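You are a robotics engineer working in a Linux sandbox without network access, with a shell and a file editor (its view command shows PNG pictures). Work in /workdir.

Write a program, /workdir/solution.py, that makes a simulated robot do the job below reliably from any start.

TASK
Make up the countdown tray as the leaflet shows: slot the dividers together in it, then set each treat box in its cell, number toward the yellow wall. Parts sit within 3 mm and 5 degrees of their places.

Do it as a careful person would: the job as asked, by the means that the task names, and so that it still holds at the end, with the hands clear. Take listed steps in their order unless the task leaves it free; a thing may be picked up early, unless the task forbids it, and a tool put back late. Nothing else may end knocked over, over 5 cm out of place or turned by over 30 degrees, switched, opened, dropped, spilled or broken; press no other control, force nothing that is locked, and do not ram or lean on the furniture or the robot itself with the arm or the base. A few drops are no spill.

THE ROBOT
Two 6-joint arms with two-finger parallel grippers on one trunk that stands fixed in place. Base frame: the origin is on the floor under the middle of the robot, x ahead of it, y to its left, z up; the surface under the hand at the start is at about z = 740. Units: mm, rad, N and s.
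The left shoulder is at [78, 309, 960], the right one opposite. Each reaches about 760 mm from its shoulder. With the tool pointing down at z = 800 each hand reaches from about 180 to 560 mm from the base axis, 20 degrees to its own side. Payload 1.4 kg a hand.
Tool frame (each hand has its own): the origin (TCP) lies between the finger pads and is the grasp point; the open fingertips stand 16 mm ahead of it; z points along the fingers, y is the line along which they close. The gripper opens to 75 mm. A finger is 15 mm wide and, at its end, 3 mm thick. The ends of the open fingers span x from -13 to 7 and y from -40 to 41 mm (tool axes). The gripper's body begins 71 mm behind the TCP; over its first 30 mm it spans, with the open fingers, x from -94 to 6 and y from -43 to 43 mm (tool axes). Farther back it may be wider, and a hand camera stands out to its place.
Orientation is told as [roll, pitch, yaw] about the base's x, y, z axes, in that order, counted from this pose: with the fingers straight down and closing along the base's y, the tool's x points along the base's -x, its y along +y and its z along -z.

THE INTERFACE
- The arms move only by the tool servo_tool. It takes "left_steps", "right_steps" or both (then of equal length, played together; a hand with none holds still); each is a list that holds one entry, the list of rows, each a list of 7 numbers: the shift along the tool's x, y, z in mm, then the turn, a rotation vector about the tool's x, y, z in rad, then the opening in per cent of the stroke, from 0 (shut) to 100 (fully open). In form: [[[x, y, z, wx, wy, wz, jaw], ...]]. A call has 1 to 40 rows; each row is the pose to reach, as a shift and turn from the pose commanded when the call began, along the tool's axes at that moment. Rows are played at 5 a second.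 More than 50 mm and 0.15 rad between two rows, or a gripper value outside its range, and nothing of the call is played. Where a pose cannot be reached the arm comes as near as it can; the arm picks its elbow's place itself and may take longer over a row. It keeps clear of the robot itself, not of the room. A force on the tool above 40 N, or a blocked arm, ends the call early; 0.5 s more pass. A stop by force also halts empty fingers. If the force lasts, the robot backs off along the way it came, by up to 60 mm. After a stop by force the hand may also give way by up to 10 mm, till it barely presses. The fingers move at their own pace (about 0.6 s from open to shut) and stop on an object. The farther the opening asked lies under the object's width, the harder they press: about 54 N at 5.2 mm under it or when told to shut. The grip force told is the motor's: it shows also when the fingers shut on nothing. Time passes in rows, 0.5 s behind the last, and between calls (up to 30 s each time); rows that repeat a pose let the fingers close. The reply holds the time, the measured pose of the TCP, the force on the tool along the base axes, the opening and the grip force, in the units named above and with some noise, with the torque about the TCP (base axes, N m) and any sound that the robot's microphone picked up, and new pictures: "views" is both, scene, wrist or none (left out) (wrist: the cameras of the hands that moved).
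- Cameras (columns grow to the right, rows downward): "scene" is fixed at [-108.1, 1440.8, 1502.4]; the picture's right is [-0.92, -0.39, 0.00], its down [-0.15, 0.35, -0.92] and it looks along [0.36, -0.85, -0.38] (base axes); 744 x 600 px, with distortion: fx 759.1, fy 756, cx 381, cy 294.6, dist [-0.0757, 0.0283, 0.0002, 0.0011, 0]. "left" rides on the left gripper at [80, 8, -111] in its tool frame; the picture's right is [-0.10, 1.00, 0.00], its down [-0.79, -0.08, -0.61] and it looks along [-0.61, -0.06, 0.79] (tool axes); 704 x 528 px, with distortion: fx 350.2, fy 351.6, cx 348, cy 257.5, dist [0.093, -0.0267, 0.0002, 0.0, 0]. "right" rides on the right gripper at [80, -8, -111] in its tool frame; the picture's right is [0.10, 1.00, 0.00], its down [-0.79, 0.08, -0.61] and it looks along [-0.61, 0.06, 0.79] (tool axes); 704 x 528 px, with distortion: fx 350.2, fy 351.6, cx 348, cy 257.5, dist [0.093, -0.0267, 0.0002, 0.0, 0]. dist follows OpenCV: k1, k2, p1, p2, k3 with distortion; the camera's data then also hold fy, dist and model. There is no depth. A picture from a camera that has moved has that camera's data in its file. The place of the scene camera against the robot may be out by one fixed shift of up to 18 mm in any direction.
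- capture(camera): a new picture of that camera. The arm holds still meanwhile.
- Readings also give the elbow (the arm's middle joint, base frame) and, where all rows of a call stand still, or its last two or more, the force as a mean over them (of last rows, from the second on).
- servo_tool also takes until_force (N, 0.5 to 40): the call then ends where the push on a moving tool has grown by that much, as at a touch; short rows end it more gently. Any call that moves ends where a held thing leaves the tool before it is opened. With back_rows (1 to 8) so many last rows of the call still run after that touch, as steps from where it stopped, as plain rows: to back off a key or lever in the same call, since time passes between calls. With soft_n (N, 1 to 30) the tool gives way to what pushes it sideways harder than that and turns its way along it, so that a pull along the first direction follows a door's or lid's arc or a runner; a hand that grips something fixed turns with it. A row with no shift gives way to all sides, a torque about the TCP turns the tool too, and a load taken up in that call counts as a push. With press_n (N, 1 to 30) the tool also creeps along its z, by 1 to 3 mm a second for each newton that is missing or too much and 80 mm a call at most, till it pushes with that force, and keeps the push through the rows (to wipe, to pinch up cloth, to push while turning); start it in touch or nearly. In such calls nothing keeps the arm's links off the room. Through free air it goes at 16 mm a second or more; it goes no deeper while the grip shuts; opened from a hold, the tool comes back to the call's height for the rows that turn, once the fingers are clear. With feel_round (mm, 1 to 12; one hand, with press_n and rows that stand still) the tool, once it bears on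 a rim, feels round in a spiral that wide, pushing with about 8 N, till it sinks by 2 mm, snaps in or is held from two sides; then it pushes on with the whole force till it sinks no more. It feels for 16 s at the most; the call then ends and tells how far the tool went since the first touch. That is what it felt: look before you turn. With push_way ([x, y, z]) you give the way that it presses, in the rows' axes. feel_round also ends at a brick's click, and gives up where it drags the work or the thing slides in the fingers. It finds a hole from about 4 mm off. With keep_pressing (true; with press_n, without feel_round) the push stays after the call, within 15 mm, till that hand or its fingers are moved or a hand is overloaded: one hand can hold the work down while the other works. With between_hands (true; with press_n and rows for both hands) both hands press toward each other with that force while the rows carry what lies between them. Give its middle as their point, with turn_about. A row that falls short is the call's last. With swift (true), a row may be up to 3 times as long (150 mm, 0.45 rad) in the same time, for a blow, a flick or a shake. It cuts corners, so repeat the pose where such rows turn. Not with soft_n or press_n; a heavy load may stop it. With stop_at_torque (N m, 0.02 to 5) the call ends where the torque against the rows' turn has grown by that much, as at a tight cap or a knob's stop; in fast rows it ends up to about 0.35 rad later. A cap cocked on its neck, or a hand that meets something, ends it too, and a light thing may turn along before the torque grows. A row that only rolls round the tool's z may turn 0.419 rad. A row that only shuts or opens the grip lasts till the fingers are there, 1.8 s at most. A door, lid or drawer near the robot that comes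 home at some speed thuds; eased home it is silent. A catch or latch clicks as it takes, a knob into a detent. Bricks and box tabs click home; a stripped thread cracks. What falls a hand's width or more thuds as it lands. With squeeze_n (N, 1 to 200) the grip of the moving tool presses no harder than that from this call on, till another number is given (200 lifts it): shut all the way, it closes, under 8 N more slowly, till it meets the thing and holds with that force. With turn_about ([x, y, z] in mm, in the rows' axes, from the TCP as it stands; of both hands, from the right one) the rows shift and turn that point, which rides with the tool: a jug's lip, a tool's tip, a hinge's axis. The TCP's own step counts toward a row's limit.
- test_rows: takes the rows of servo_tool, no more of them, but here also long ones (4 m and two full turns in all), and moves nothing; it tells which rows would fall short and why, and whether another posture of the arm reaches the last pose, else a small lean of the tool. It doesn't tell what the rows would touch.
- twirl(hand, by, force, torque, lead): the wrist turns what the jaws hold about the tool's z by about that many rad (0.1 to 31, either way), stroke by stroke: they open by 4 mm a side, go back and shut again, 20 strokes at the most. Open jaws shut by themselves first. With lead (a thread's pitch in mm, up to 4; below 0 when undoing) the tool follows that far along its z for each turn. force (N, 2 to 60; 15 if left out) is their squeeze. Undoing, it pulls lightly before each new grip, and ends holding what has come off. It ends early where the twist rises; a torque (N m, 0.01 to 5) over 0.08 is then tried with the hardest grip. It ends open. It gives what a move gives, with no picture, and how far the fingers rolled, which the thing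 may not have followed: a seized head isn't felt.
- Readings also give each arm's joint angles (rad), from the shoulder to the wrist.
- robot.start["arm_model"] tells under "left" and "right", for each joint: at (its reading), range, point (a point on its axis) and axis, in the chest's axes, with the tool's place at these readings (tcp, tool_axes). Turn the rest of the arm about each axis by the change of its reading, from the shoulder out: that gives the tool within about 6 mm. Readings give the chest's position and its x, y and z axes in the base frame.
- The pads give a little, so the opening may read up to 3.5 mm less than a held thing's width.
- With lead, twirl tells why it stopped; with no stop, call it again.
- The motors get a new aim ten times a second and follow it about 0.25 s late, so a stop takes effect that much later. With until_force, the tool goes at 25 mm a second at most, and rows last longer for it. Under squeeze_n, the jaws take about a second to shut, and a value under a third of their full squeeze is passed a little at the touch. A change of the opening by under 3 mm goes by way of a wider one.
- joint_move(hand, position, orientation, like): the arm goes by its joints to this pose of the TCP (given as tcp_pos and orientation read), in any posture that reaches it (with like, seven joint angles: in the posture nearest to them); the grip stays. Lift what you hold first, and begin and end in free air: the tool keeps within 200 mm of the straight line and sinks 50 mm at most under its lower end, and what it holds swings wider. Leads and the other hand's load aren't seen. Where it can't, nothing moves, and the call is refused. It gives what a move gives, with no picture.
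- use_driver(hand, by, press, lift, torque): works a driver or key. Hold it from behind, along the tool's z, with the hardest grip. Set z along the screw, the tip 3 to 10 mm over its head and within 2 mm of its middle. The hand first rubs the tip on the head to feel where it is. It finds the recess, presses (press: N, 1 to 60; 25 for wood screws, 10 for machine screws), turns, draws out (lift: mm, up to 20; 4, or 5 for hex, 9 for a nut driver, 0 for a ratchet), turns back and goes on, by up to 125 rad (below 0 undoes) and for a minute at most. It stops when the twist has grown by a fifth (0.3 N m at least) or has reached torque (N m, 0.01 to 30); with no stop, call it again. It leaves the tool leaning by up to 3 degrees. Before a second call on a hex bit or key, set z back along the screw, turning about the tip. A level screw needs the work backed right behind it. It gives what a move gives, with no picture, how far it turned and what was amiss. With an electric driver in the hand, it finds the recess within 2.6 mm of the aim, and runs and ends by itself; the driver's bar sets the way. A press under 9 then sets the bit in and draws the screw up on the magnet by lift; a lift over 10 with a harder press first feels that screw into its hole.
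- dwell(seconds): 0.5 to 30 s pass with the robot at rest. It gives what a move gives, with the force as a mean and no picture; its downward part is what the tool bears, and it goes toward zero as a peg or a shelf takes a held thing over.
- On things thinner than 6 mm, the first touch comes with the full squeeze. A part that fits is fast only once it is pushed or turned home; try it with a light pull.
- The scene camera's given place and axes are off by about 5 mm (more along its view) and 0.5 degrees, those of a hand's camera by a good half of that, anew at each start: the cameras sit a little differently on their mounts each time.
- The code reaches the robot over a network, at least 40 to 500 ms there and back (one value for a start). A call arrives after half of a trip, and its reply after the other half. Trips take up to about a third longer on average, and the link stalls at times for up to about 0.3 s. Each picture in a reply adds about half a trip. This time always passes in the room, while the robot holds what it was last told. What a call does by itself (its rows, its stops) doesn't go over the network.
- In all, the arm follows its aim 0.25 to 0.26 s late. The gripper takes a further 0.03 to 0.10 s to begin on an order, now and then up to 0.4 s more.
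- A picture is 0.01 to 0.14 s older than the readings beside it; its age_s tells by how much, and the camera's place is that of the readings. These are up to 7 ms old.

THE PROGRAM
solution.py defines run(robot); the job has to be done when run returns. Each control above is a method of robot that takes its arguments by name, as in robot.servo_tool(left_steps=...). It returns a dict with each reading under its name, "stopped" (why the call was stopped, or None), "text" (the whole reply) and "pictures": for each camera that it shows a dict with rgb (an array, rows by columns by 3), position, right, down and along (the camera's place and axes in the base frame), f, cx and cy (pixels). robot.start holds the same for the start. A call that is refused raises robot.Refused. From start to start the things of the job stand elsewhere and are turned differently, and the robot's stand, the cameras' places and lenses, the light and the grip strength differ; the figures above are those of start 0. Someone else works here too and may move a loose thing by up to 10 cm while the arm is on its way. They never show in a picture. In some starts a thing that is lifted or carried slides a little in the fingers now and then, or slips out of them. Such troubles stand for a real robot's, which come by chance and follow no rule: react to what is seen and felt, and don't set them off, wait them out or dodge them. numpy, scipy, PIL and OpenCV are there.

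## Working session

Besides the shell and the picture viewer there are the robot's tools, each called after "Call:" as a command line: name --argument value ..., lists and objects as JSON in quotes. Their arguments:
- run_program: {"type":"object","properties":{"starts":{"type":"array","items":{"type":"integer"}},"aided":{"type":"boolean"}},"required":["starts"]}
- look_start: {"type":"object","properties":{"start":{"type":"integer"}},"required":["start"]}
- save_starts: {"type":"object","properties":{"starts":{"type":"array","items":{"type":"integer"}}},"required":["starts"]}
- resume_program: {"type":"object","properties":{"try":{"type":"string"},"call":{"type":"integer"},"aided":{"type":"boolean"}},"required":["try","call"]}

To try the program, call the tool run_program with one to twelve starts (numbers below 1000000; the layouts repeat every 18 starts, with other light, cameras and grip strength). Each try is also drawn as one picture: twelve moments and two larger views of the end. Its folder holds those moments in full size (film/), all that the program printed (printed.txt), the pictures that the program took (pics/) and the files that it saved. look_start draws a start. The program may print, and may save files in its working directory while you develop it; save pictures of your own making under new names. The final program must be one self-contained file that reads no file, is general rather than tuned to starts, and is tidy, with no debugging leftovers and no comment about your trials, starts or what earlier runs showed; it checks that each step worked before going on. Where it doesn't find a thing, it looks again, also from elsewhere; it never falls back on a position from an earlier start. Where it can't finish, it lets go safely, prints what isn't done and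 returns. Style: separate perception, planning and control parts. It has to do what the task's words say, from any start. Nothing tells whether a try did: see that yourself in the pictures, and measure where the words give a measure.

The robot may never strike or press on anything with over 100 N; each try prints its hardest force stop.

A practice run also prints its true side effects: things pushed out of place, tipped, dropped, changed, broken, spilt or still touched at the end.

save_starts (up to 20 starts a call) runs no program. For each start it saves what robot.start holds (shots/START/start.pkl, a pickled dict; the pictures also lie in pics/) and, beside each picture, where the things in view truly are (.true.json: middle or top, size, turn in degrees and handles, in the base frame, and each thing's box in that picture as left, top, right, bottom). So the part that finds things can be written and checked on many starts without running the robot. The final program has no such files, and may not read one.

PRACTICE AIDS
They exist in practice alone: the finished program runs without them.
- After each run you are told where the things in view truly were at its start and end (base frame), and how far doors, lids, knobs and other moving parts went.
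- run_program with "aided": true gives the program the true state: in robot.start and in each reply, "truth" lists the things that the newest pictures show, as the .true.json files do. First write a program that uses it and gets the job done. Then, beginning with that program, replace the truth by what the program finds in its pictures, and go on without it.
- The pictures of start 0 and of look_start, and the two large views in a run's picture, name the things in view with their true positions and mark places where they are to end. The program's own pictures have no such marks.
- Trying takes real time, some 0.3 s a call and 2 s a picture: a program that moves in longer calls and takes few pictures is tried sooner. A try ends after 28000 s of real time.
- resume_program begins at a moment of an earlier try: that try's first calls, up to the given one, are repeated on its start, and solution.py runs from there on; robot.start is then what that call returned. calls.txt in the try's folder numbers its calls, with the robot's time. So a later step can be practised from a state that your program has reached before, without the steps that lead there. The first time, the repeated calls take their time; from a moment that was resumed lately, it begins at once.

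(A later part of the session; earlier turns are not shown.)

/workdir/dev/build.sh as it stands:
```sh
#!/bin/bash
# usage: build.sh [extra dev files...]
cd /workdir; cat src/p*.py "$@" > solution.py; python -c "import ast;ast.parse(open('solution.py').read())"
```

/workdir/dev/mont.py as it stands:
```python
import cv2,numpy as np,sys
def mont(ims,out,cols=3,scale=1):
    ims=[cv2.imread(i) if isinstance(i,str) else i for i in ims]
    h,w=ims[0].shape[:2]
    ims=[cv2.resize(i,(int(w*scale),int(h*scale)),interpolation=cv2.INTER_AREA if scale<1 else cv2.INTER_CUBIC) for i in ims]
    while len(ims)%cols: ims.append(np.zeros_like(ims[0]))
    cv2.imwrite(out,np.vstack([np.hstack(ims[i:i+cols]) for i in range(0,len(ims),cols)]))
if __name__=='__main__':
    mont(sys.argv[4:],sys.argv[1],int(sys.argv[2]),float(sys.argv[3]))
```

```bash
cd /workdir && cat src/p7_work.py
```

```text
# ---- Both arms at the table ---------------------------------------------------------------------------

def far_lookout(azimuth):
    return np.array([azimuth, 0.3, 1.25, 1.33, math.pi / 2, 0])


def near_lookout(azimuth):
    return np.array([azimuth, -0.15, 1.75, 1.48, math.pi / 2, 0])


PARK = near_lookout(-0.7)
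TRAY_LOOKOUTS = [far_lookout(0.35), far_lookout(0.55), near_lookout(0.5), far_lookout(0.1)]
SEARCH_LOOKOUTS = [far_lookout(0.7), far_lookout(0.15), far_lookout(-0.25), far_lookout(-0.75),
                   near_lookout(-1.0), near_lookout(-0.3), near_lookout(0.3), near_lookout(0.85)]
GAPS = {DIVIDER: (0.8, 4.5), BOX: (9.0, 17.0)}       # what the fingers read when they hold a part
SIDE_TRIALS = (0.0, 0.0, 0.7, -0.7, 1.3, -1.3)


class Worker:
    """Looks, gets about, takes and lets go, with one arm at a time while the other is parked."""

    def __init__(self, robot):
        self.robot, self.scene = robot, Scene()
        self.arms = {hand: Arm(robot, hand) for hand in ("right", "left")}
        self.models = {hand: arm.model for hand, arm in self.arms.items()}
        self.arm = None                              # the arm at work
        self.load = None                             # the part in its fingers

    def look(self):
        """Take a picture, and follow the tray in it."""
        view = self.arm.locate(self.arm.capture(), self.scene.tray)
        seated = [(part.colour, part.place) for part in self.scene.dividers if part.seated]
        fit = fit_tray(view, self.scene.tray, spread((1, 1, 0.1), (0.05, 0.05, 0.5)), seated)
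        if view.on_board and fit.inliers < 60:
            pushed = fit_tray(view, self.scene.tray, spread((12, 12, 0.1), (0.05, 0.05, 6)), seated)
            fit = pushed if pushed.inliers >= 60 and pushed.share > 0.7 else fit
        if view.on_board and fit.inliers >= 60:
            self.scene.tray = flat(view.camera @ fit.pose)
        view.tray_edges = fit.inliers
        dbg("   look", view.on_board, view.fit.inliers, "tray", fit.inliers, len(fit.errors), self.scene.tray[:2, 3], "%.2f" % (heading(self.scene.tray) / DEG))  # DEV
        return view

    def get_bearings(self, arm):
        """Learn an arm's camera and its place against the board."""
        arm.anchor()
        for lookout in TRAY_LOOKOUTS:
            arm.follow([lookout])
            view = arm.capture()
            arm.cast = view.cast = guess_cast(view, arm.pose @ arm.model.mount)
            if lookout is TRAY_LOOKOUTS[0]:
                arm.learn_mount(View(self.robot.start["pictures"][arm.hand], arm.cast))
            arm.learn_mount(view)
            if arm.learn_board(view):
                self.scene.base = arm.model.root @ step_pose(arm.model.state[ArmModel.ROOT]) @ inverse(arm_root(arm.hand))
                return arm.locate(view, self.scene.tray)
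        raise Setback(f"the {arm.hand} camera does not find the mat and the tray")

    def survey(self):
        """Look over the whole table with both hands and note where the parts are."""
        views = []
        for arm in self.arms.values():
            views.append(self.get_bearings(arm))
            self.arm = arm
            for lookout in (far_lookout(-0.4), near_lookout(0.1), PARK):
                arm.follow([clear_of_walls(arm.model, lookout)])
                views.append(self.look())
            self.arm = None
        self.note_rack(views)
        for part in self.scene.boxes:
            fit = max(filter(None, (find_box(view, part.colour) for view in views)), key=box_fit_quality, default=None)
            part.pose = None if fit is None else fit.place
            dbg(part.name, fit and (part.pose[:3, 3], round(heading(part.pose) / DEG - 90), round(lean(part.pose) / DEG), "%.2f" % fit.knob_lead))  # DEV

    def note_rack(self, views):
        """Give each divider that is not placed yet the first free place of the rack that shows its colour."""
        loose = [part for part in self.scene.dividers if not part.seated]
        for part, y in itertools.product(loose, RACK):
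            free = all(other.pose is None or abs(y - other.pose[1, 3]) > 10 for other in loose)
            if part.pose is None and free and any(divider_shows(view, shift(y=y), part.colour) for view in views):
                part.pose = shift(y=y)

    def search_views(self, around):
        """Pictures in which to seek a thing: first of the place where it was, then of the whole table."""
        for hand, pose in [] if around is None else plan_lookouts(self.scene, self.models, around, 260)[:3]:
            self.use(hand)
            self.travel(pose)
            yield self.look()
        for hand in sorted(self.arms, key=lambda hand: self.arms[hand] is not self.arm):
            self.use(hand)
            for lookout in SEARCH_LOOKOUTS:
                self.travel_to_posture(lookout)
                yield self.look()

    def seek_tray(self):
        """Look for the tray from above; tells whether it was found."""
        say("SEEK TRAY")  # DEV
        for lookout in TRAY_LOOKOUTS:
            self.travel_to_posture(lookout)
            view = self.look()
            fit = find_tray(view, self.scene.tray)
            if view.on_board and fit.inliers >= 120:
                self.scene.tray = flat(view.camera @ fit.pose)
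                return True
        return False

    def use(self, hand):
        """Set this arm to work, and park the other."""
        if self.arm is not self.arms[hand]:
            self.park()
        self.arm = self.arms[hand]
        return self.arm

    def park(self):
        if self.arm is not None:
            self.travel_to_posture(PARK)
            self.arm = None

    def travel(self, goal, exact=False):
        """Go to a tool pose on a way that is clear for the hand and its load."""
        arm, load = self.arm, self.load
        balls = hand_balls(arm.hand, max(arm.gap, arm.opening))
        if load is not None:
            balls = np.vstack([balls, part_balls(load.shape, load.held)])
        route = plan_route(arm.model, arm.pose, goal, balls, self.scene.blocks(load))
        if route is None:
            raise Setback("there is no clear way")
        arm.follow(route, exact=exact)

    def travel_to_posture(self, joints):
        self.travel(self.arm.model.tool(clear_of_walls(self.arm.model, joints)))

    def reaches(self, pose):
        """Whether the arm can bring its load, as it lies in the fingers, into this pose."""
        return joint_margin(self.arm.model.joints_for(pose @ inverse(self.load.held))) > 0

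    def hover(self, place):
        """Hold the load at a place over the tray, and see anew where the tray is and how the load is held."""
        part, just_found = self.load, False
        for _ in range(3):
            goal = self.scene.tray @ place @ inverse(part.held)
            if np.linalg.norm((goal - self.arm.pose)[:3, 3]) > 15:
                self.travel(goal, exact=True)
            view = self.look()
            fit = fit_held(view, self.arm.model.mount, part.gripped, part)
            part.held = fit.held
            dbg("   held", fit.inliers, len(fit.errors), pose_step(inverse(PADS) @ fit.held @ inverse(part.gripped) @ PADS) * [1, 1, 1, 57, 57, 57])  # DEV
            if np.abs(pose_step(inverse(PADS) @ fit.held @ inverse(part.gripped) @ PADS) * [1, 1, 1, 30, 30, 30]).max() > 3: say("SHIFTED", pose_step(inverse(PADS) @ fit.held @ inverse(part.gripped) @ PADS) * [1, 1, 1, 57, 57, 57])  # DEV
            white_boxes = [self.arm.pose @ part.held if box is part else self.scene.tray @ box.place
                           for box in self.scene.boxes if box.colour == "white" and (box.seated or box is part)]
            if just_found or view.tray_edges >= 15 and not tray_is_gone(view, self.scene.tray, white_boxes):
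                return
            just_found = self.seek_tray()
        raise Setback("the tray does not show")

    def holds(self, part):
        return self.arm.opening == 0 and GAPS[part.shape][0] < self.arm.gap < GAPS[part.shape][1]

    def close_on(self, part, held):
        """Shut the fingers on a part that has the pose `held` in the tool frame."""
        self.arm.grip(0)
        dbg("   gap", self.arm.gap)  # DEV
        if not self.holds(part):
            raise Setback("the fingers did not close on it")
        self.load, part.held, part.gripped = part, held, held

    def feet(self, pose):
        """The lower corners of the load, in the frame of this pose."""
        low, high = self.load.shape
        return apply(inverse(pose) @ self.arm.pose @ self.load.held, corners(low, (*high[:2], 0)))

    def lift(self, height):
        """Raise the load gently until its lowest corner is this high over the mat."""
        self.arm.glide(shift(z=max(0, height - self.feet(np.eye(4))[:, 2].min())) @ self.arm.pose, speed=28)

    def let_go(self, opening):
        self.load = None
        self.arm.grip(opening)
        self.arm.go(shift(z=30) @ self.arm.pose if opening < 15 else backed_off(self.arm.pose), speed=80)

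    def set_down(self, pose):
        """Stand the load on the table or in the rack."""
        part, arm = self.load, self.arm
        if not self.reaches(pose):
            part.held = part.gripped
        self.travel(shift(z=16) @ pose @ inverse(part.held), exact=part.shape is DIVIDER)
        for sideways in SIDE_TRIALS:
            self.look()
            arm.glide(pose @ shift(0, sideways, 14) @ inverse(part.held), pose @ shift(0, sideways, -2.5) @ inverse(part.held), speed=20)
            dbg("   set down", self.feet(pose)[:, 2])  # DEV
            if part.shape is BOX or self.feet(pose)[:, 2].mean() < 3 or sideways == SIDE_TRIALS[-1]:
                break
            self.lift(pose[2, 3] + 16)
        part.pose = pose
        self.let_go(OPENINGS[part.shape][0 if part.shape is BOX else 1])

    def free_hand(self):
        """After a setback: put back what the hand still holds, or note where it was lost, and draw back."""
        part, arm = self.load, self.arm
        if arm is None:
            return
        if part is not None:
            arm.grip(0)
        if part is not None and self.holds(part):
            if self.scene.in_tray(arm.pose @ part.held, 60):
                self.lift(TRAY[1][2] + 8)
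            self.set_down(self.scene.spare_place(part))
        elif arm.opening == 0:
            if part is not None:
                part.pose, part.lost_at = None, (arm.pose @ part.held)[:3, 3] * (1, 1, 0)
            self.let_go(OPENINGS[BOX][1])
```

```bash
cd /workdir && cat src/p8_task.py; cat dev/devlog.py
```

```text
# ======================================================================================
# The task
# ======================================================================================

DIVIDER_FEET = np.array([(DIVIDER[0][0], 0, 0), (DIVIDER[1][0], 0, 0)])
CELL_TRIALS = ((0, 0), (0, 0), (1.5, 0), (-1.5, 0), (0, 1.5), (0, -1.5))
DETOUR_COST = 2.0
ATTEMPTS = 7


# ---- Dividers ---------------------------------------------------------------------------------

def search_divider(worker, part):
    for view in worker.search_views(part.lost_at):
        worker.note_rack([view])
        if part.pose is not None:
            return
    raise Setback("it is not to be seen")


def take_divider(worker, part, grasp):
    """Lift a divider out of the rack, or out of grooves in which it does not sit right."""
    def sighted(covariance):
        view = worker.look()
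        fit = fit_divider(view, inverse(view.camera) @ part.pose, covariance, part.colour)
        dbg("   rack", fit.inliers, len(fit.errors), (view.camera @ fit.pose)[:3, 3])  # DEV
        return view, fit

    arm = worker.arm
    arm.opening = OPENINGS[DIVIDER][0]
    worker.travel(shift(z=35) @ part.pose @ grasp, exact=True)
    view, fit = sighted(spread((2, 1, 0.3), (1, 0.2, 0.5)))
    if fit.inliers < 25:
        part.pose, part.lost_at = None, part.pose[:3, 3]
        raise Setback("it is not where it was seen")
    part.pose = shift(z=part.pose[2, 3]) @ flat(view.camera @ fit.pose)
    arm.approach(part.pose @ grasp, 25, 2.0)
    worker.close_on(part, inverse(grasp))
    part.held = part.gripped = arm.model.mount @ sighted(spread((1, 0.7, 0.2), (1, 0.2, 0.7)))[1].pose
    dbg("   gripped", pose_step(grasp @ part.held) * [1, 1, 1, 57, 57, 57])  # DEV
    worker.lift(TRAY[1][2] + 8 if worker.scene.in_tray(part.pose) else 18)


def to_and_fro(width):
    return (width, -width, 0) if width else (0,)


def slot_divider(worker, part, place):
    """Dip the near end into its groove, lower the far end, and push it home. An end that misses feels sideways."""
    def tool_at(*where):
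        return worker.scene.tray @ place @ tilted_divider(*where) @ inverse(part.held)

    def feet():
        dbg("      feet", apply(inverse(worker.scene.tray @ place) @ arm.pose @ part.held, DIVIDER_FEET).ravel())  # DEV
        return apply(inverse(worker.scene.tray @ place) @ arm.pose @ part.held, DIVIDER_FEET)

    def near_end_enters():
        arm.glide(tool_at(0.5, 0, RIM - 8, DIVIDER_TILT))
        near = feet()[0]
        for width in (0, 2, 2.5, 4):
            dbg("     near", width)  # DEV
            inward = -1.3 if near[2] < RIM - 4 else 0.5
            arm.glide(*(tool_at(inward, sideways, RIM - 8, 0.9 * DIVIDER_TILT) for sideways in to_and_fro(width)), speed=5)
            near = feet()[0]
            if near[2] < RIM - 4 and near[0] < DIVIDER[0][0] + 0.6:
                return True
        return False

    def far_end_enters():
        for swing in (0, 1.2 * DEG, 2.2 * DEG):
            dbg("     far", swing / DEG)  # DEV
            arm.glide(*(tool_at(-1.3, 0, RIM - 12, 1.4 * DEG, angle) for angle in to_and_fro(swing)), speed=3 if swing else 10)
            if feet()[1, 2] < RIM - 4:
                return True
        return False

    arm = worker.arm
    for _ in range(5):
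        worker.hover(place @ tilted_divider(0.5, 0, RIM + 10, DIVIDER_TILT))
        if not worker.reaches(worker.scene.tray @ place):
            raise Setback("it has turned too far in the fingers")
        arm.settle(tool_at(0.5, 0, RIM + 4, DIVIDER_TILT), apply(part.held, DIVIDER_FEET), 0.9)
        feet()  # DEV
        if near_end_enters() and far_end_enters():
            arm.glide(tool_at(0, 0, -2.5, 0))
            if feet()[:, 2].max() < 10:
                return
        say("   missed")  # DEV
        worker.lift(TRAY[1][2] + 6)
    raise Setback("it does not enter its grooves")


def check_divider(worker, part, place):
    """See from the side whether a divider has gone all the way down."""
    seat = worker.scene.tray @ place
    for pose in plan_side_views(worker.scene, worker.arm.model, worker.arm.pose, seat):
        worker.travel(pose)
        view = worker.look()
        if view.on_board:
            break
    fit = fit_seated_divider(view, worker.scene.tray @ place, part.colour)
    say("   divider", fit.inliers, len(fit.errors), apply(inverse(worker.scene.tray @ place) @ fit.place, DIVIDER_FEET).ravel())  # DEV
    if fit.inliers < 25:
        part.pose, part.lost_at = None, seat[:3, 3]
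        raise Setback("it does not show in its grooves")
    part.pose, part.seated = fit.place, worker.scene.sits_right(part, fit.place)
    if not part.seated:
        raise Setback("it stands proud of its grooves")


def place_divider(worker, part):
    if part.pose is None:
        search_divider(worker, part)
    move = plan_divider(worker.scene, worker.models, part)
    if move is None:
        raise Setback("it is out of reach")
    dbg("  plan", move.hand, "%.1f" % move.cost, "pitch", round(math.asin(-move.grasp[2, 0]) / DEG))  # DEV
    place = part.place @ turn(z=move.flip)
    worker.use(move.hand)
    take_divider(worker, part, move.grasp)
    slot_divider(worker, part, place)
    part.pose = worker.scene.tray @ place
    worker.let_go(OPENINGS[DIVIDER][1])
    check_divider(worker, part, place)


# ---- Treat boxes ---------------------------------------------------------------------------------

def spot_box(scene, view, part):
    """The fit of a box that stands on the table or in a free cell anywhere in a picture, or None."""
    fits = [fit_seated_box(view, scene.tray @ other.place, part.colour) for other in scene.boxes if not other.seated]
    return max(filter(seated_fit_is_good, fits), key=lambda fit: fit.support, default=None) or find_box(view, part.colour)


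def search_box(worker, part):
    say("SEARCH", part.name, part.lost_at)  # DEV
    for view in worker.search_views(part.lost_at):
        fit = spot_box(worker.scene, view, part)
        if fit is not None:
            part.pose, part.seated = fit.place, worker.scene.sits_right(part, fit.place)
            say("   found", part.pose[:3, 3], part.seated)  # DEV
            return
    raise Setback("it is not to be seen")


def reach_box(worker, part, detour_cost):
    """Bring the better hand close to a box, and see it from there; gives the move."""
    scene = worker.scene
    for _ in range(5):
        move = plan_box(scene, worker.models, part, detour_cost)
        if move is None:
            part.pose, part.lost_at = None, part.pose[:3, 3]
            raise Setback("it is out of reach")
        dbg("  plan", move.hand, "%.1f" % move.cost, "pitch", round(math.asin(-move.grasp[2, 0]) / DEG), move.goal is not None and move.goal[:2, 3])  # DEV
        worker.use(move.hand).opening = OPENINGS[BOX][0]
        worker.travel(backed_off(part.pose @ move.grasp))
        view = worker.look()
        fit = refit_box(view, part.pose, part.colour)
        dbg("   box shown %.2f sup %.2f col %.2f knob %.2f lead %.2f" % (fit.shown, fit.support, fit.colour, fit.knob, fit.knob_lead), pose_step(inverse(part.pose) @ fit.place) * [1, 1, 1, 57, 57, 57])  # DEV
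        if scene.in_tray(part.pose) or not box_fit_is_good(fit) or fit.support < 0.85:
            fit = spot_box(scene, view, part)
        if fit is None:
            part.pose, part.lost_at = None, part.pose[:3, 3]
            raise Setback("it is not where it was seen")
        change, part.pose = pose_step(inverse(part.pose) @ fit.place), fit.place
        if np.linalg.norm(change[:3]) < 10 and np.linalg.norm(change[3:]) < 9 * DEG:
            return move
        say("MOVED", part.name, change * [1, 1, 1, 57, 57, 57])  # DEV
    raise Setback("it does not stay where it was seen")


def take_box(worker, part, grasp):
    arm = worker.arm
    arm.approach(part.pose @ grasp, 45)
    held = inverse(arm.pose) @ part.pose
    held[1, 3] -= apply(held, (KNOB_X, 0, 50))[1]    # the closing fingers centre the knob
    worker.close_on(part, held)
    if worker.scene.in_tray(part.pose):
        worker.lift(TRAY[1][2] + 8)


def seat_box(worker, part):
    """Lower a box into its cell; if it lands on an edge, lift it and aim anew."""
    def tool_at(height, offset=(0, 0)):
        return worker.scene.tray @ part.place @ shift(*offset, height) @ inverse(part.held)

    def height():
        dbg("      box", pose_step(inverse(worker.scene.tray @ part.place) @ arm.pose @ part.held) * [1, 1, 1, 57, 57, 57])  # DEV
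        return worker.feet(worker.scene.tray @ part.place)[:, 2].mean()

    arm = worker.arm
    for offset in CELL_TRIALS:
        worker.hover(part.place @ shift(z=BOX[1][2] + 9))
        if not worker.reaches(worker.scene.tray @ part.place):
            raise Setback("it has turned too far in the fingers")
        arm.glide(tool_at(RIM + 8, offset), tool_at(RIM - 7, offset), speed=20)
        if height() < RIM - 3.5:
            arm.glide(tool_at(-1.5), speed=25)
            if height() < 8:
                arm.approach(tool_at(0.5), 12, 1.3)
                return
        say("   missed")  # DEV
        worker.lift(TRAY_FLOOR + BOX[1][2] + 7)
    raise Setback("it does not enter its cell")


def check_box(worker, view, part):
    """Note whether a picture shows a box right in its cell; if not, it has to be sought."""
    seat = worker.scene.tray @ part.place
    fit = fit_seated_box(view, seat, part.colour)
    part.seated = seated_fit_is_good(fit) and worker.scene.sits_right(part, fit.place)
    (dbg if part.seated else say)("   seated", part.colour, "shown %.2f sup %.2f col %.2f knob %.2f" % (fit.shown, fit.support, fit.colour, fit.knob), pose_step(inverse(seat) @ fit.place) * [1, 1, 1, 57, 57, 57])  # DEV
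    part.pose, part.lost_at = None, seat[:3, 3]


def place_box(worker, part):
    if part.pose is None:
        search_box(worker, part)
    for detours in range(0 if part.seated else 4):
        move = reach_box(worker, part, DETOUR_COST * 2 ** detours)
        take_box(worker, part, move.grasp)
        if move.goal is None:
            seat_box(worker, part)
            part.pose = worker.scene.tray @ part.place
            worker.let_go(OPENINGS[BOX][1])
            check_box(worker, worker.look(), part)
            return
        worker.set_down(move.goal)


# ---- The whole job ---------------------------------------------------------------------------------

def persist(worker, step, part):
    """Try a step for a part until it sits in its place; tells whether it does."""
    for _ in range(ATTEMPTS):
        say(part.name)  # DEV
        try:
            worker.free_hand()
            step(worker, part)
        except Setback as setback:
            print(f"The {part.name}: {setback}.")
            say("SETBACK", setback)  # DEV
            worker.scene.failures += [worker.arm.pose] if worker.arm else []
        if part.seated:
            break
    return part.seated


def inspect(worker):
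    """Look over the whole tray once more."""
    view = next(worker.search_views(worker.scene.tray[:3, 3] + (0, 0, BOX[1][2])))
    for part in worker.scene.boxes:
        if part.seated:
            check_box(worker, view, part)


def make_up_tray(worker):
    scene = worker.scene
    worker.survey()
    for part in scene.boxes:
        if part.pose is None:
            with contextlib.suppress(Setback):
                search_box(worker, part)
    if all(persist(worker, place_divider, part) for part in scene.dividers):
        for last_round in (False, True):
            for part in scene.boxes:
                if not part.seated:
                    persist(worker, place_box, part)
            if not last_round:
                worker.free_hand()
                inspect(worker)


def run(robot):
    worker = Worker(robot)
    for step in (make_up_tray, Worker.free_hand, Worker.park):
        try:
            step(worker)
        except Setback as setback:
            print(f"Stopped: {setback}.")
    left = [part.name for part in worker.scene.dividers + worker.scene.boxes if not part.seated]
    print("Not in place: " + ", ".join(left) + "." if left else "The tray is made up.")


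# ---- DEV ONLY
import pickle as _pk, time as _time, traceback as _tb, copy as _copy, sys as _sys
_SEEN=set();_DBG=[];_VIEWS={};LOG=None
def dbg(*a): _DBG.append('%4d '%(len(LOG.log)-1 if LOG else 0)+' '.join(str(x) for x in a))
def say(*a):
    dbg(*a);print('[%d t%.0f]'%(len(LOG.log)-1,LOG.now()),*a)
class _Log:
    def __init__(s,r): s._r=r;s.start=r.start;s.Refused=r.Refused;s.log=[('start',{},r.start)];s.t0=_time.time()
    def now(s): return [e[2]['t'] for e in s.log if 't' in e[2]][-1]
    def __getattr__(s,n):
        def f(**k):
            r=getattr(s._r,n)(**k);s.log.append((n,k,dict(r)))
            if r.get('stopped') or 'sound' in r.get('text','') or 'heard' in r.get('text',''): say('   CALL',r.get('stopped'),[l for l in r['text'].split('\n') if 'sound' in l or 'heard' in l])
            odd=[l for l in r.get('text','').split('\n') if not l.startswith(('left_','right_','t:','chest','taken','stop')) and 'joints allow' not in l]
            if odd and odd[0][:30] not in _SEEN: _SEEN.add(odd[0][:30]);say('   ODD',odd)
            return r
        return f
_look=Worker.look
def _look2(self):
    v=_look(self);arm=self.arm
    _VIEWS[len(LOG.log)-1]=dict(pic=LOG.log[-1][2]['pictures'][arm.hand],h=arm.hand,gap=arm.gap,mount=arm.model.mount,camera=v.camera,grey=v.palette.grey,tray=self.scene.tray,tool=arm.pose,on_board=v.on_board,fits=[],caller=_sys._getframe(1).f_code.co_name,model=_copy.deepcopy(arm.model.__dict__),joints=arm.joints,
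        parts=[_copy.deepcopy(p.__dict__) for p in self.scene.dividers+self.scene.boxes],base=self.scene.base,load=self.load and self.load.name)
    return v
Worker.look=_look2
_run=run
def run(robot):
    np.set_printoptions(precision=2,suppress=True,linewidth=200)
    global LOG
    LOG=_Log(robot)
    try: _run(LOG)
    except Exception: print(_tb.format_exc())
    finally:
        open('debug.txt','w').write('\n'.join(_DBG)+'\n')
        _pk.dump((LOG.log,_VIEWS),open('log.pkl','wb'));print('real',round(_time.time()-LOG.t0),'cpu',round(_time.process_time()),'calls',len(LOG.log),'pics',sum(e[0]=='capture' for e in LOG.log))
```

```bash
cd /workdir && cat dev/t21.py && cat dev/lib.py && cat dev/t44.py && (time python dev/t21.py 6 5 2>&1 | tail -40)
```

```text
exec(open('/workdir/dev/lib.py').read())
import time
def setup(s):
    T=truth(s);tr=T['tray'];sc=Scene();sc.base=shift(-tr[0],-tr[1],-746)
    models={}
    for h in SIDE:
        m=ArmModel(h,np.eye(4));m.root=shift(-tr[0],-tr[1])@m.root;m.state[4]=0;models[h]=m
    for p,y in zip(sc.dividers,(125,209,167,251)): p.pose=shift(y=y)
    for p in sc.boxes:
        t=T.get(p.name)
        if t: p.pose=shift(t['centre'][0]-tr[0],t['centre'][1]-tr[1],t['foot_top_z'][0]-746+(2 if t['tilt'] else 0))@turn(z=(t['yaw']+90)*DEG)
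    return sc,models,tr
def pit(g): return round(math.asin(np.clip(-g[2,0],-1,1))/DEG)
if __name__=='__main__':
  for s in map(int,sys.argv[1:]):
    sc,models,tr=setup(s);t0=time.time();out=[]
    for p in sc.dividers:
        m=plan_divider(sc,models,p)
        if m is None: out.append('NONE');continue
        G=sc.tray@p.place@turn(z=m.flip);md=models[m.hand]
        r=plan_route(md,shift(z=15)@p.pose@m.grasp,shift(z=40)@G@m.grasp,np.vstack([hand_balls(m.hand,3),part_balls(DIVIDER,inverse(m.grasp))]),sc.blocks(p))
        out.append('%s%.1f p%d o%d h%s'%(m.hand[0],m.cost,pit(m.grasp),round(apply(m.grasp,(0,0,16))[0]),r and round((md.tool(r[len(r)//2])@inverse(m.grasp))[2,3])));p.seated=True
    print(s,tr,out);out=[]
    for p in sc.boxes:
        if p.pose is None: p.seated=True;continue
        o=p.colour
        for k in range(4):
            m=plan_box(sc,models,p,2.0+2*k)
            if m is None: o+=' NONE';break
            G=sc.tray@p.place if m.goal is None else m.goal;md=models[m.hand]
            r=plan_route(md,shift(z=15)@p.pose@m.grasp,shift(z=40)@G@m.grasp,np.vstack([hand_balls(m.hand,14),part_balls(BOX,inverse(m.grasp))]),sc.blocks(p))
            o+=' %s%.1f p%d h%s'%(m.hand[0],m.cost,pit(m.grasp),r and round((md.tool(r[len(r)//2])@inverse(m.grasp))[2,3]))
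            if m.goal is None: break
            p.pose=m.goal;o+=' >'
        p.seated=True;out.append(o)
    print('   ',' | '.join(out),round(time.time()-t0,1))
import glob,pickle,sys,json
sys.path.insert(0,'/workdir/dev')
from mont import mont
for _f in sorted(glob.glob('/workdir/src/p*.py')): exec(compile(open(_f).read(),_f,'exec'))
def dbg(*a): pass
say=print
np.set_printoptions(precision=2,suppress=True,linewidth=200)
class Fake:
    def __init__(s,start): s.start=start
def truth(s):
    T={}
    for c in ['scene','right','left']:
        for t in json.load(open(f'/workdir/shots/{s}/pics/000_{c}.true.json'))['things']: T.setdefault(t['name'],t)
    d=min([t for c in ['scene','right','left'] for t in json.load(open(f'/workdir/shots/{s}/pics/000_{c}.true.json'))['things'] if 'divider' in t['name']],key=lambda t:t['centre'][1])
    T['tray']=(d['centre'][0],d['centre'][1]-125)
    return T
def bgr(v): return v.rgb[...,::-1].astype(np.uint8).copy()
def dots(im,uv,col,r=1):
    for p in np.clip(uv,-9999,9999): cv2.circle(im,tuple(np.round(p).astype(int)),r,col,-1)
def load_views():
    V=[]
    for o in pickle.load(open('/workdir/dev/views.pkl','rb')):
        v=View(o['pic'],o['grey']/o['grey'].sum());v.__dict__.update({k:x for k,x in o.items() if k!='pic'});v.hidden=hand_mask(v,v.h,v.gap,v.mount,3);v.on_board=True;g=mat_grey(fit_board(v,v.camera,spread(.5,.1),np.eye(4)));v.palette=Palette(g if g is not None else np.full(3,v.level/3.1));V.append(v)
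    return V
def raw_views(run):
    import os
    d=glob.glob('/workdir/runs/%s*'%run)[0]
    return pickle.load(open(d+'/views.pkl','rb')) if os.path.exists(d+'/views.pkl') else pickle.load(open(d+'/log.pkl','rb'))[1]
def run_views(run,regrey=False):
    V={}
    for i,o in raw_views(run).items():
        v=View(o['pic'],o['grey']/o['grey'].sum());v.__dict__.update({k:x for k,x in o.items() if k!='pic'});v.i=i;v.hidden=hand_mask(v,v.h,v.gap,v.mount,3);g=mat_grey(fit_board(v,v.camera,spread(.5,.1),v.tray)) if regrey else None;v.palette=Palette(v.grey if g is None else g);V[i]=v
    return V
def zoom(v,box,sc,fits=(),blocks=(),gamma=0.7):
    x0,y0,x1,y1=box;im=(255*(v.rgb[y0:y1,x0:x1,::-1]/255.)**gamma).astype(np.uint8);im=cv2.resize(im,None,fx=sc,fy=sc,interpolation=cv2.INTER_CUBIC)
    P=lambda uv:(uv-[x0-.5,y0-.5])*sc
    for f in fits:
        dots(im,P(f.matches[:,5:7])[np.abs(f.errors)<.8],(0,255,0));dots(im,P(f.matches[:,5:7])[np.abs(f.errors)>=.8],(0,0,255))
    for pose,b,col in blocks:
        for fs in (1,2): dots(im,P(v.project(apply(pose,block_edges(inverse(pose)[:3,3],b,1.0,fs,0)[0]))),col,0)
    return im
exec(open('/workdir/dev/lib.py').read())
import time
V=run_views('011_start80');ims=[]
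for i in [i for i in V if 244<i<284]:
    v=V[i];t0=time.time();f=find_fallen_box(v,'teal')
    if f is None: continue
    print(i,(f.place@MIDDLE)[:3,3].round(1),'z',f.place[:3,2],'n',f.inliers,f.rival,'sh %.2f sup %.2f col %.2f'%(f.shown,f.support,f.colour),f.sure,np.array(f.lid),'%.1fs'%(time.time()-t0))
# upright boxes as a test
n=0
for run in ('011_start72','011_start73','010_start63'):
    V=run_views(run)
    for i,v in V.items():
        if v.caller=='reach_box' and n<60:
            for p in v.parts[4:]:
                if p['pose'] is not None and not p['seated']:
                    u=find_box(v,p['colour'])
                    if u is None or np.linalg.norm(u.pose[:3,3])>330: continue
                    f=find_fallen_box(v,p['colour']);n+=1
                    e=None if f is None else pose_step(inverse(u.place)@f.place)*[1,1,1,57,57,57]
                    if f is None or not f.sure or np.abs(e).max()>4: print(run[-2:],i,p['colour'],'sup %.2f shown %.2f'%(u.support,u.shown),f and (e,f.inliers,f.rival,f.sure,np.array(f.lid)))
print(n)
6 (530.0, 195.0) ['l1.3 p7 o-5 h51', 'l1.0 p5 o-5 h67', 'l0.8 p7 o-5 h67', 'l0.8 p7 o-5 h67']
    green r3.4 p8 h67 > l1.3 p24 h67 | white l3.1 p48 h67 | orange r3.6 p16 h67 > l1.2 p24 h79 | red l1.5 p24 h63 | yellow l1.4 p16 h67 | purple r3.0 p16 h67 > l0.8 p16 h79 | black r3.5 p48 h67 > l0.8 p8 h69 | pink l0.9 p8 h67 | teal r2.8 p8 h67 > l0.6 p8 h80 10.4
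5 (530.0, 145.0) ['l1.5 p12 o-4 h51', 'l1.0 p5 o-5 h67', 'l0.8 p10 o-4 h67', 'l0.8 p7 o-5 h67']
    green r3.5 p8 h67 > l1.5 p32 h67 | white l1.6 p24 h67 | orange l3.1 p40 h79 | red l1.6 p24 h63 | yellow l1.1 p16 h67 | purple r3.4 p16 h67 > l1.0 p16 h79 | black r3.8 p48 h67 > l1.0 p8 h69 | pink l2.3 p40 h79 | teal r3.7 p48 h79 > l0.8 p8 h69 9.5
real	0m20.347s
user	0m16.912s
sys	0m1.494s
```

```bash
cd /workdir && bash dev/build.sh dev/devlog.py && (time python dev/t21.py 0 1 2 3 8 15 2>&1 | tail -20)
```

```text
0 (530.0, 45.0) ['l2.5 p30 o-3 h51', 'l1.1 p10 o-4 h67', 'l1.3 p20 o1 h67', 'l1.0 p15 o1 h67']
    white l3.1 p40 h67 | orange r3.5 p8 h67 > l1.6 p32 h67 | red r2.5 p32 h67 | yellow l4.0 p40 h79 > l1.4 p24 h79 | purple r3.5 p-10 h68 > l1.2 p16 h79 | black r1.4 p16 h67 | pink l0.9 p16 h67 | teal r3.3 p32 h67 > l0.8 p8 h69 8.4
1 (480.0, -155.0) ['r1.1 p7 o-5 h51', 'r1.6 p20 o-4 h67', 'r0.9 p15 o1 h67', 'r2.0 p28 o2 h67']
    green r2.2 p32 h51 | white l2.9 p0 h68 > r0.8 p16 h67 | orange r1.8 p-10 h80 | red r0.7 p8 h63 | yellow l2.9 p40 h79 | purple r1.8 p32 h79 | black r2.0 p32 h79 | pink r2.2 p-10 h25 | teal r1.6 p-10 h80 5.2
2 (530.0, -5.0) ['l3.2 p38 o-8 h51', 'l1.5 p20 o-4 h67', 'l1.8 p28 o2 h67', 'l1.3 p20 o1 h67']
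    green r2.2 p32 h79 | white l3.3 p40 h67 | orange r2.9 p48 h79 | red r2.7 p40 h79 | yellow l2.1 p32 h67 | purple r4.0 p40 h79 > l1.4 p24 h67 | black r1.0 p16 h67 | pink l3.8 p40 h67 > r1.2 p16 h69 | teal r1.5 p24 h79 5.4
3 (480.0, -55.0) ['r1.8 p22 o-4 h51', 'l1.2 p15 o-4 h67', 'l1.9 p25 o2 h67', 'l1.2 p18 o1 h67']
    green r1.3 p24 h67 | white l2.2 p40 h67 | orange r1.5 p32 h79 | red r0.9 p8 h67 | yellow l2.3 p32 h67 | purple r1.2 p16 h79 | black r1.9 p32 h79 | pink l2.0 p32 h79 | teal r2.8 p40 h79 4.0
8 (530.0, -5.0) ['l3.2 p38 o-8 h51', 'l1.5 p20 o-4 h67', 'l1.8 p28 o2 h67', 'l1.3 p20 o1 h67']
    green r3.6 p48 h67 | white l3.1 p40 h67 | orange r3.8 p8 h67 > l1.8 p32 h67 | red r2.2 p24 h67 | yellow l2.3 p40 h79 | purple r2.6 p32 h79 | black r1.3 p16 h67 | pink l4.1 p40 h79 > l1.5 p24 h69 5.3
15 (480.0, 95.0) ['l1.0 p5 o-5 h51', 'l0.8 p2 o-5 h67', 'l0.7 p7 o-5 h67', 'l0.7 p5 o-5 h67']
    green r1.9 p32 h67 | white l1.3 p16 h67 | orange r3.2 p48 h79 | red r2.7 p32 h79 | yellow l1.2 p16 h67 | purple r2.7 p40 h79 | black r1.0 p16 h67 | pink l2.6 p32 h79 | teal r3.0 p16 h67 > l0.7 p8 h80 6.9
real	0m35.408s
user	0m30.945s
sys	0m2.180s
```

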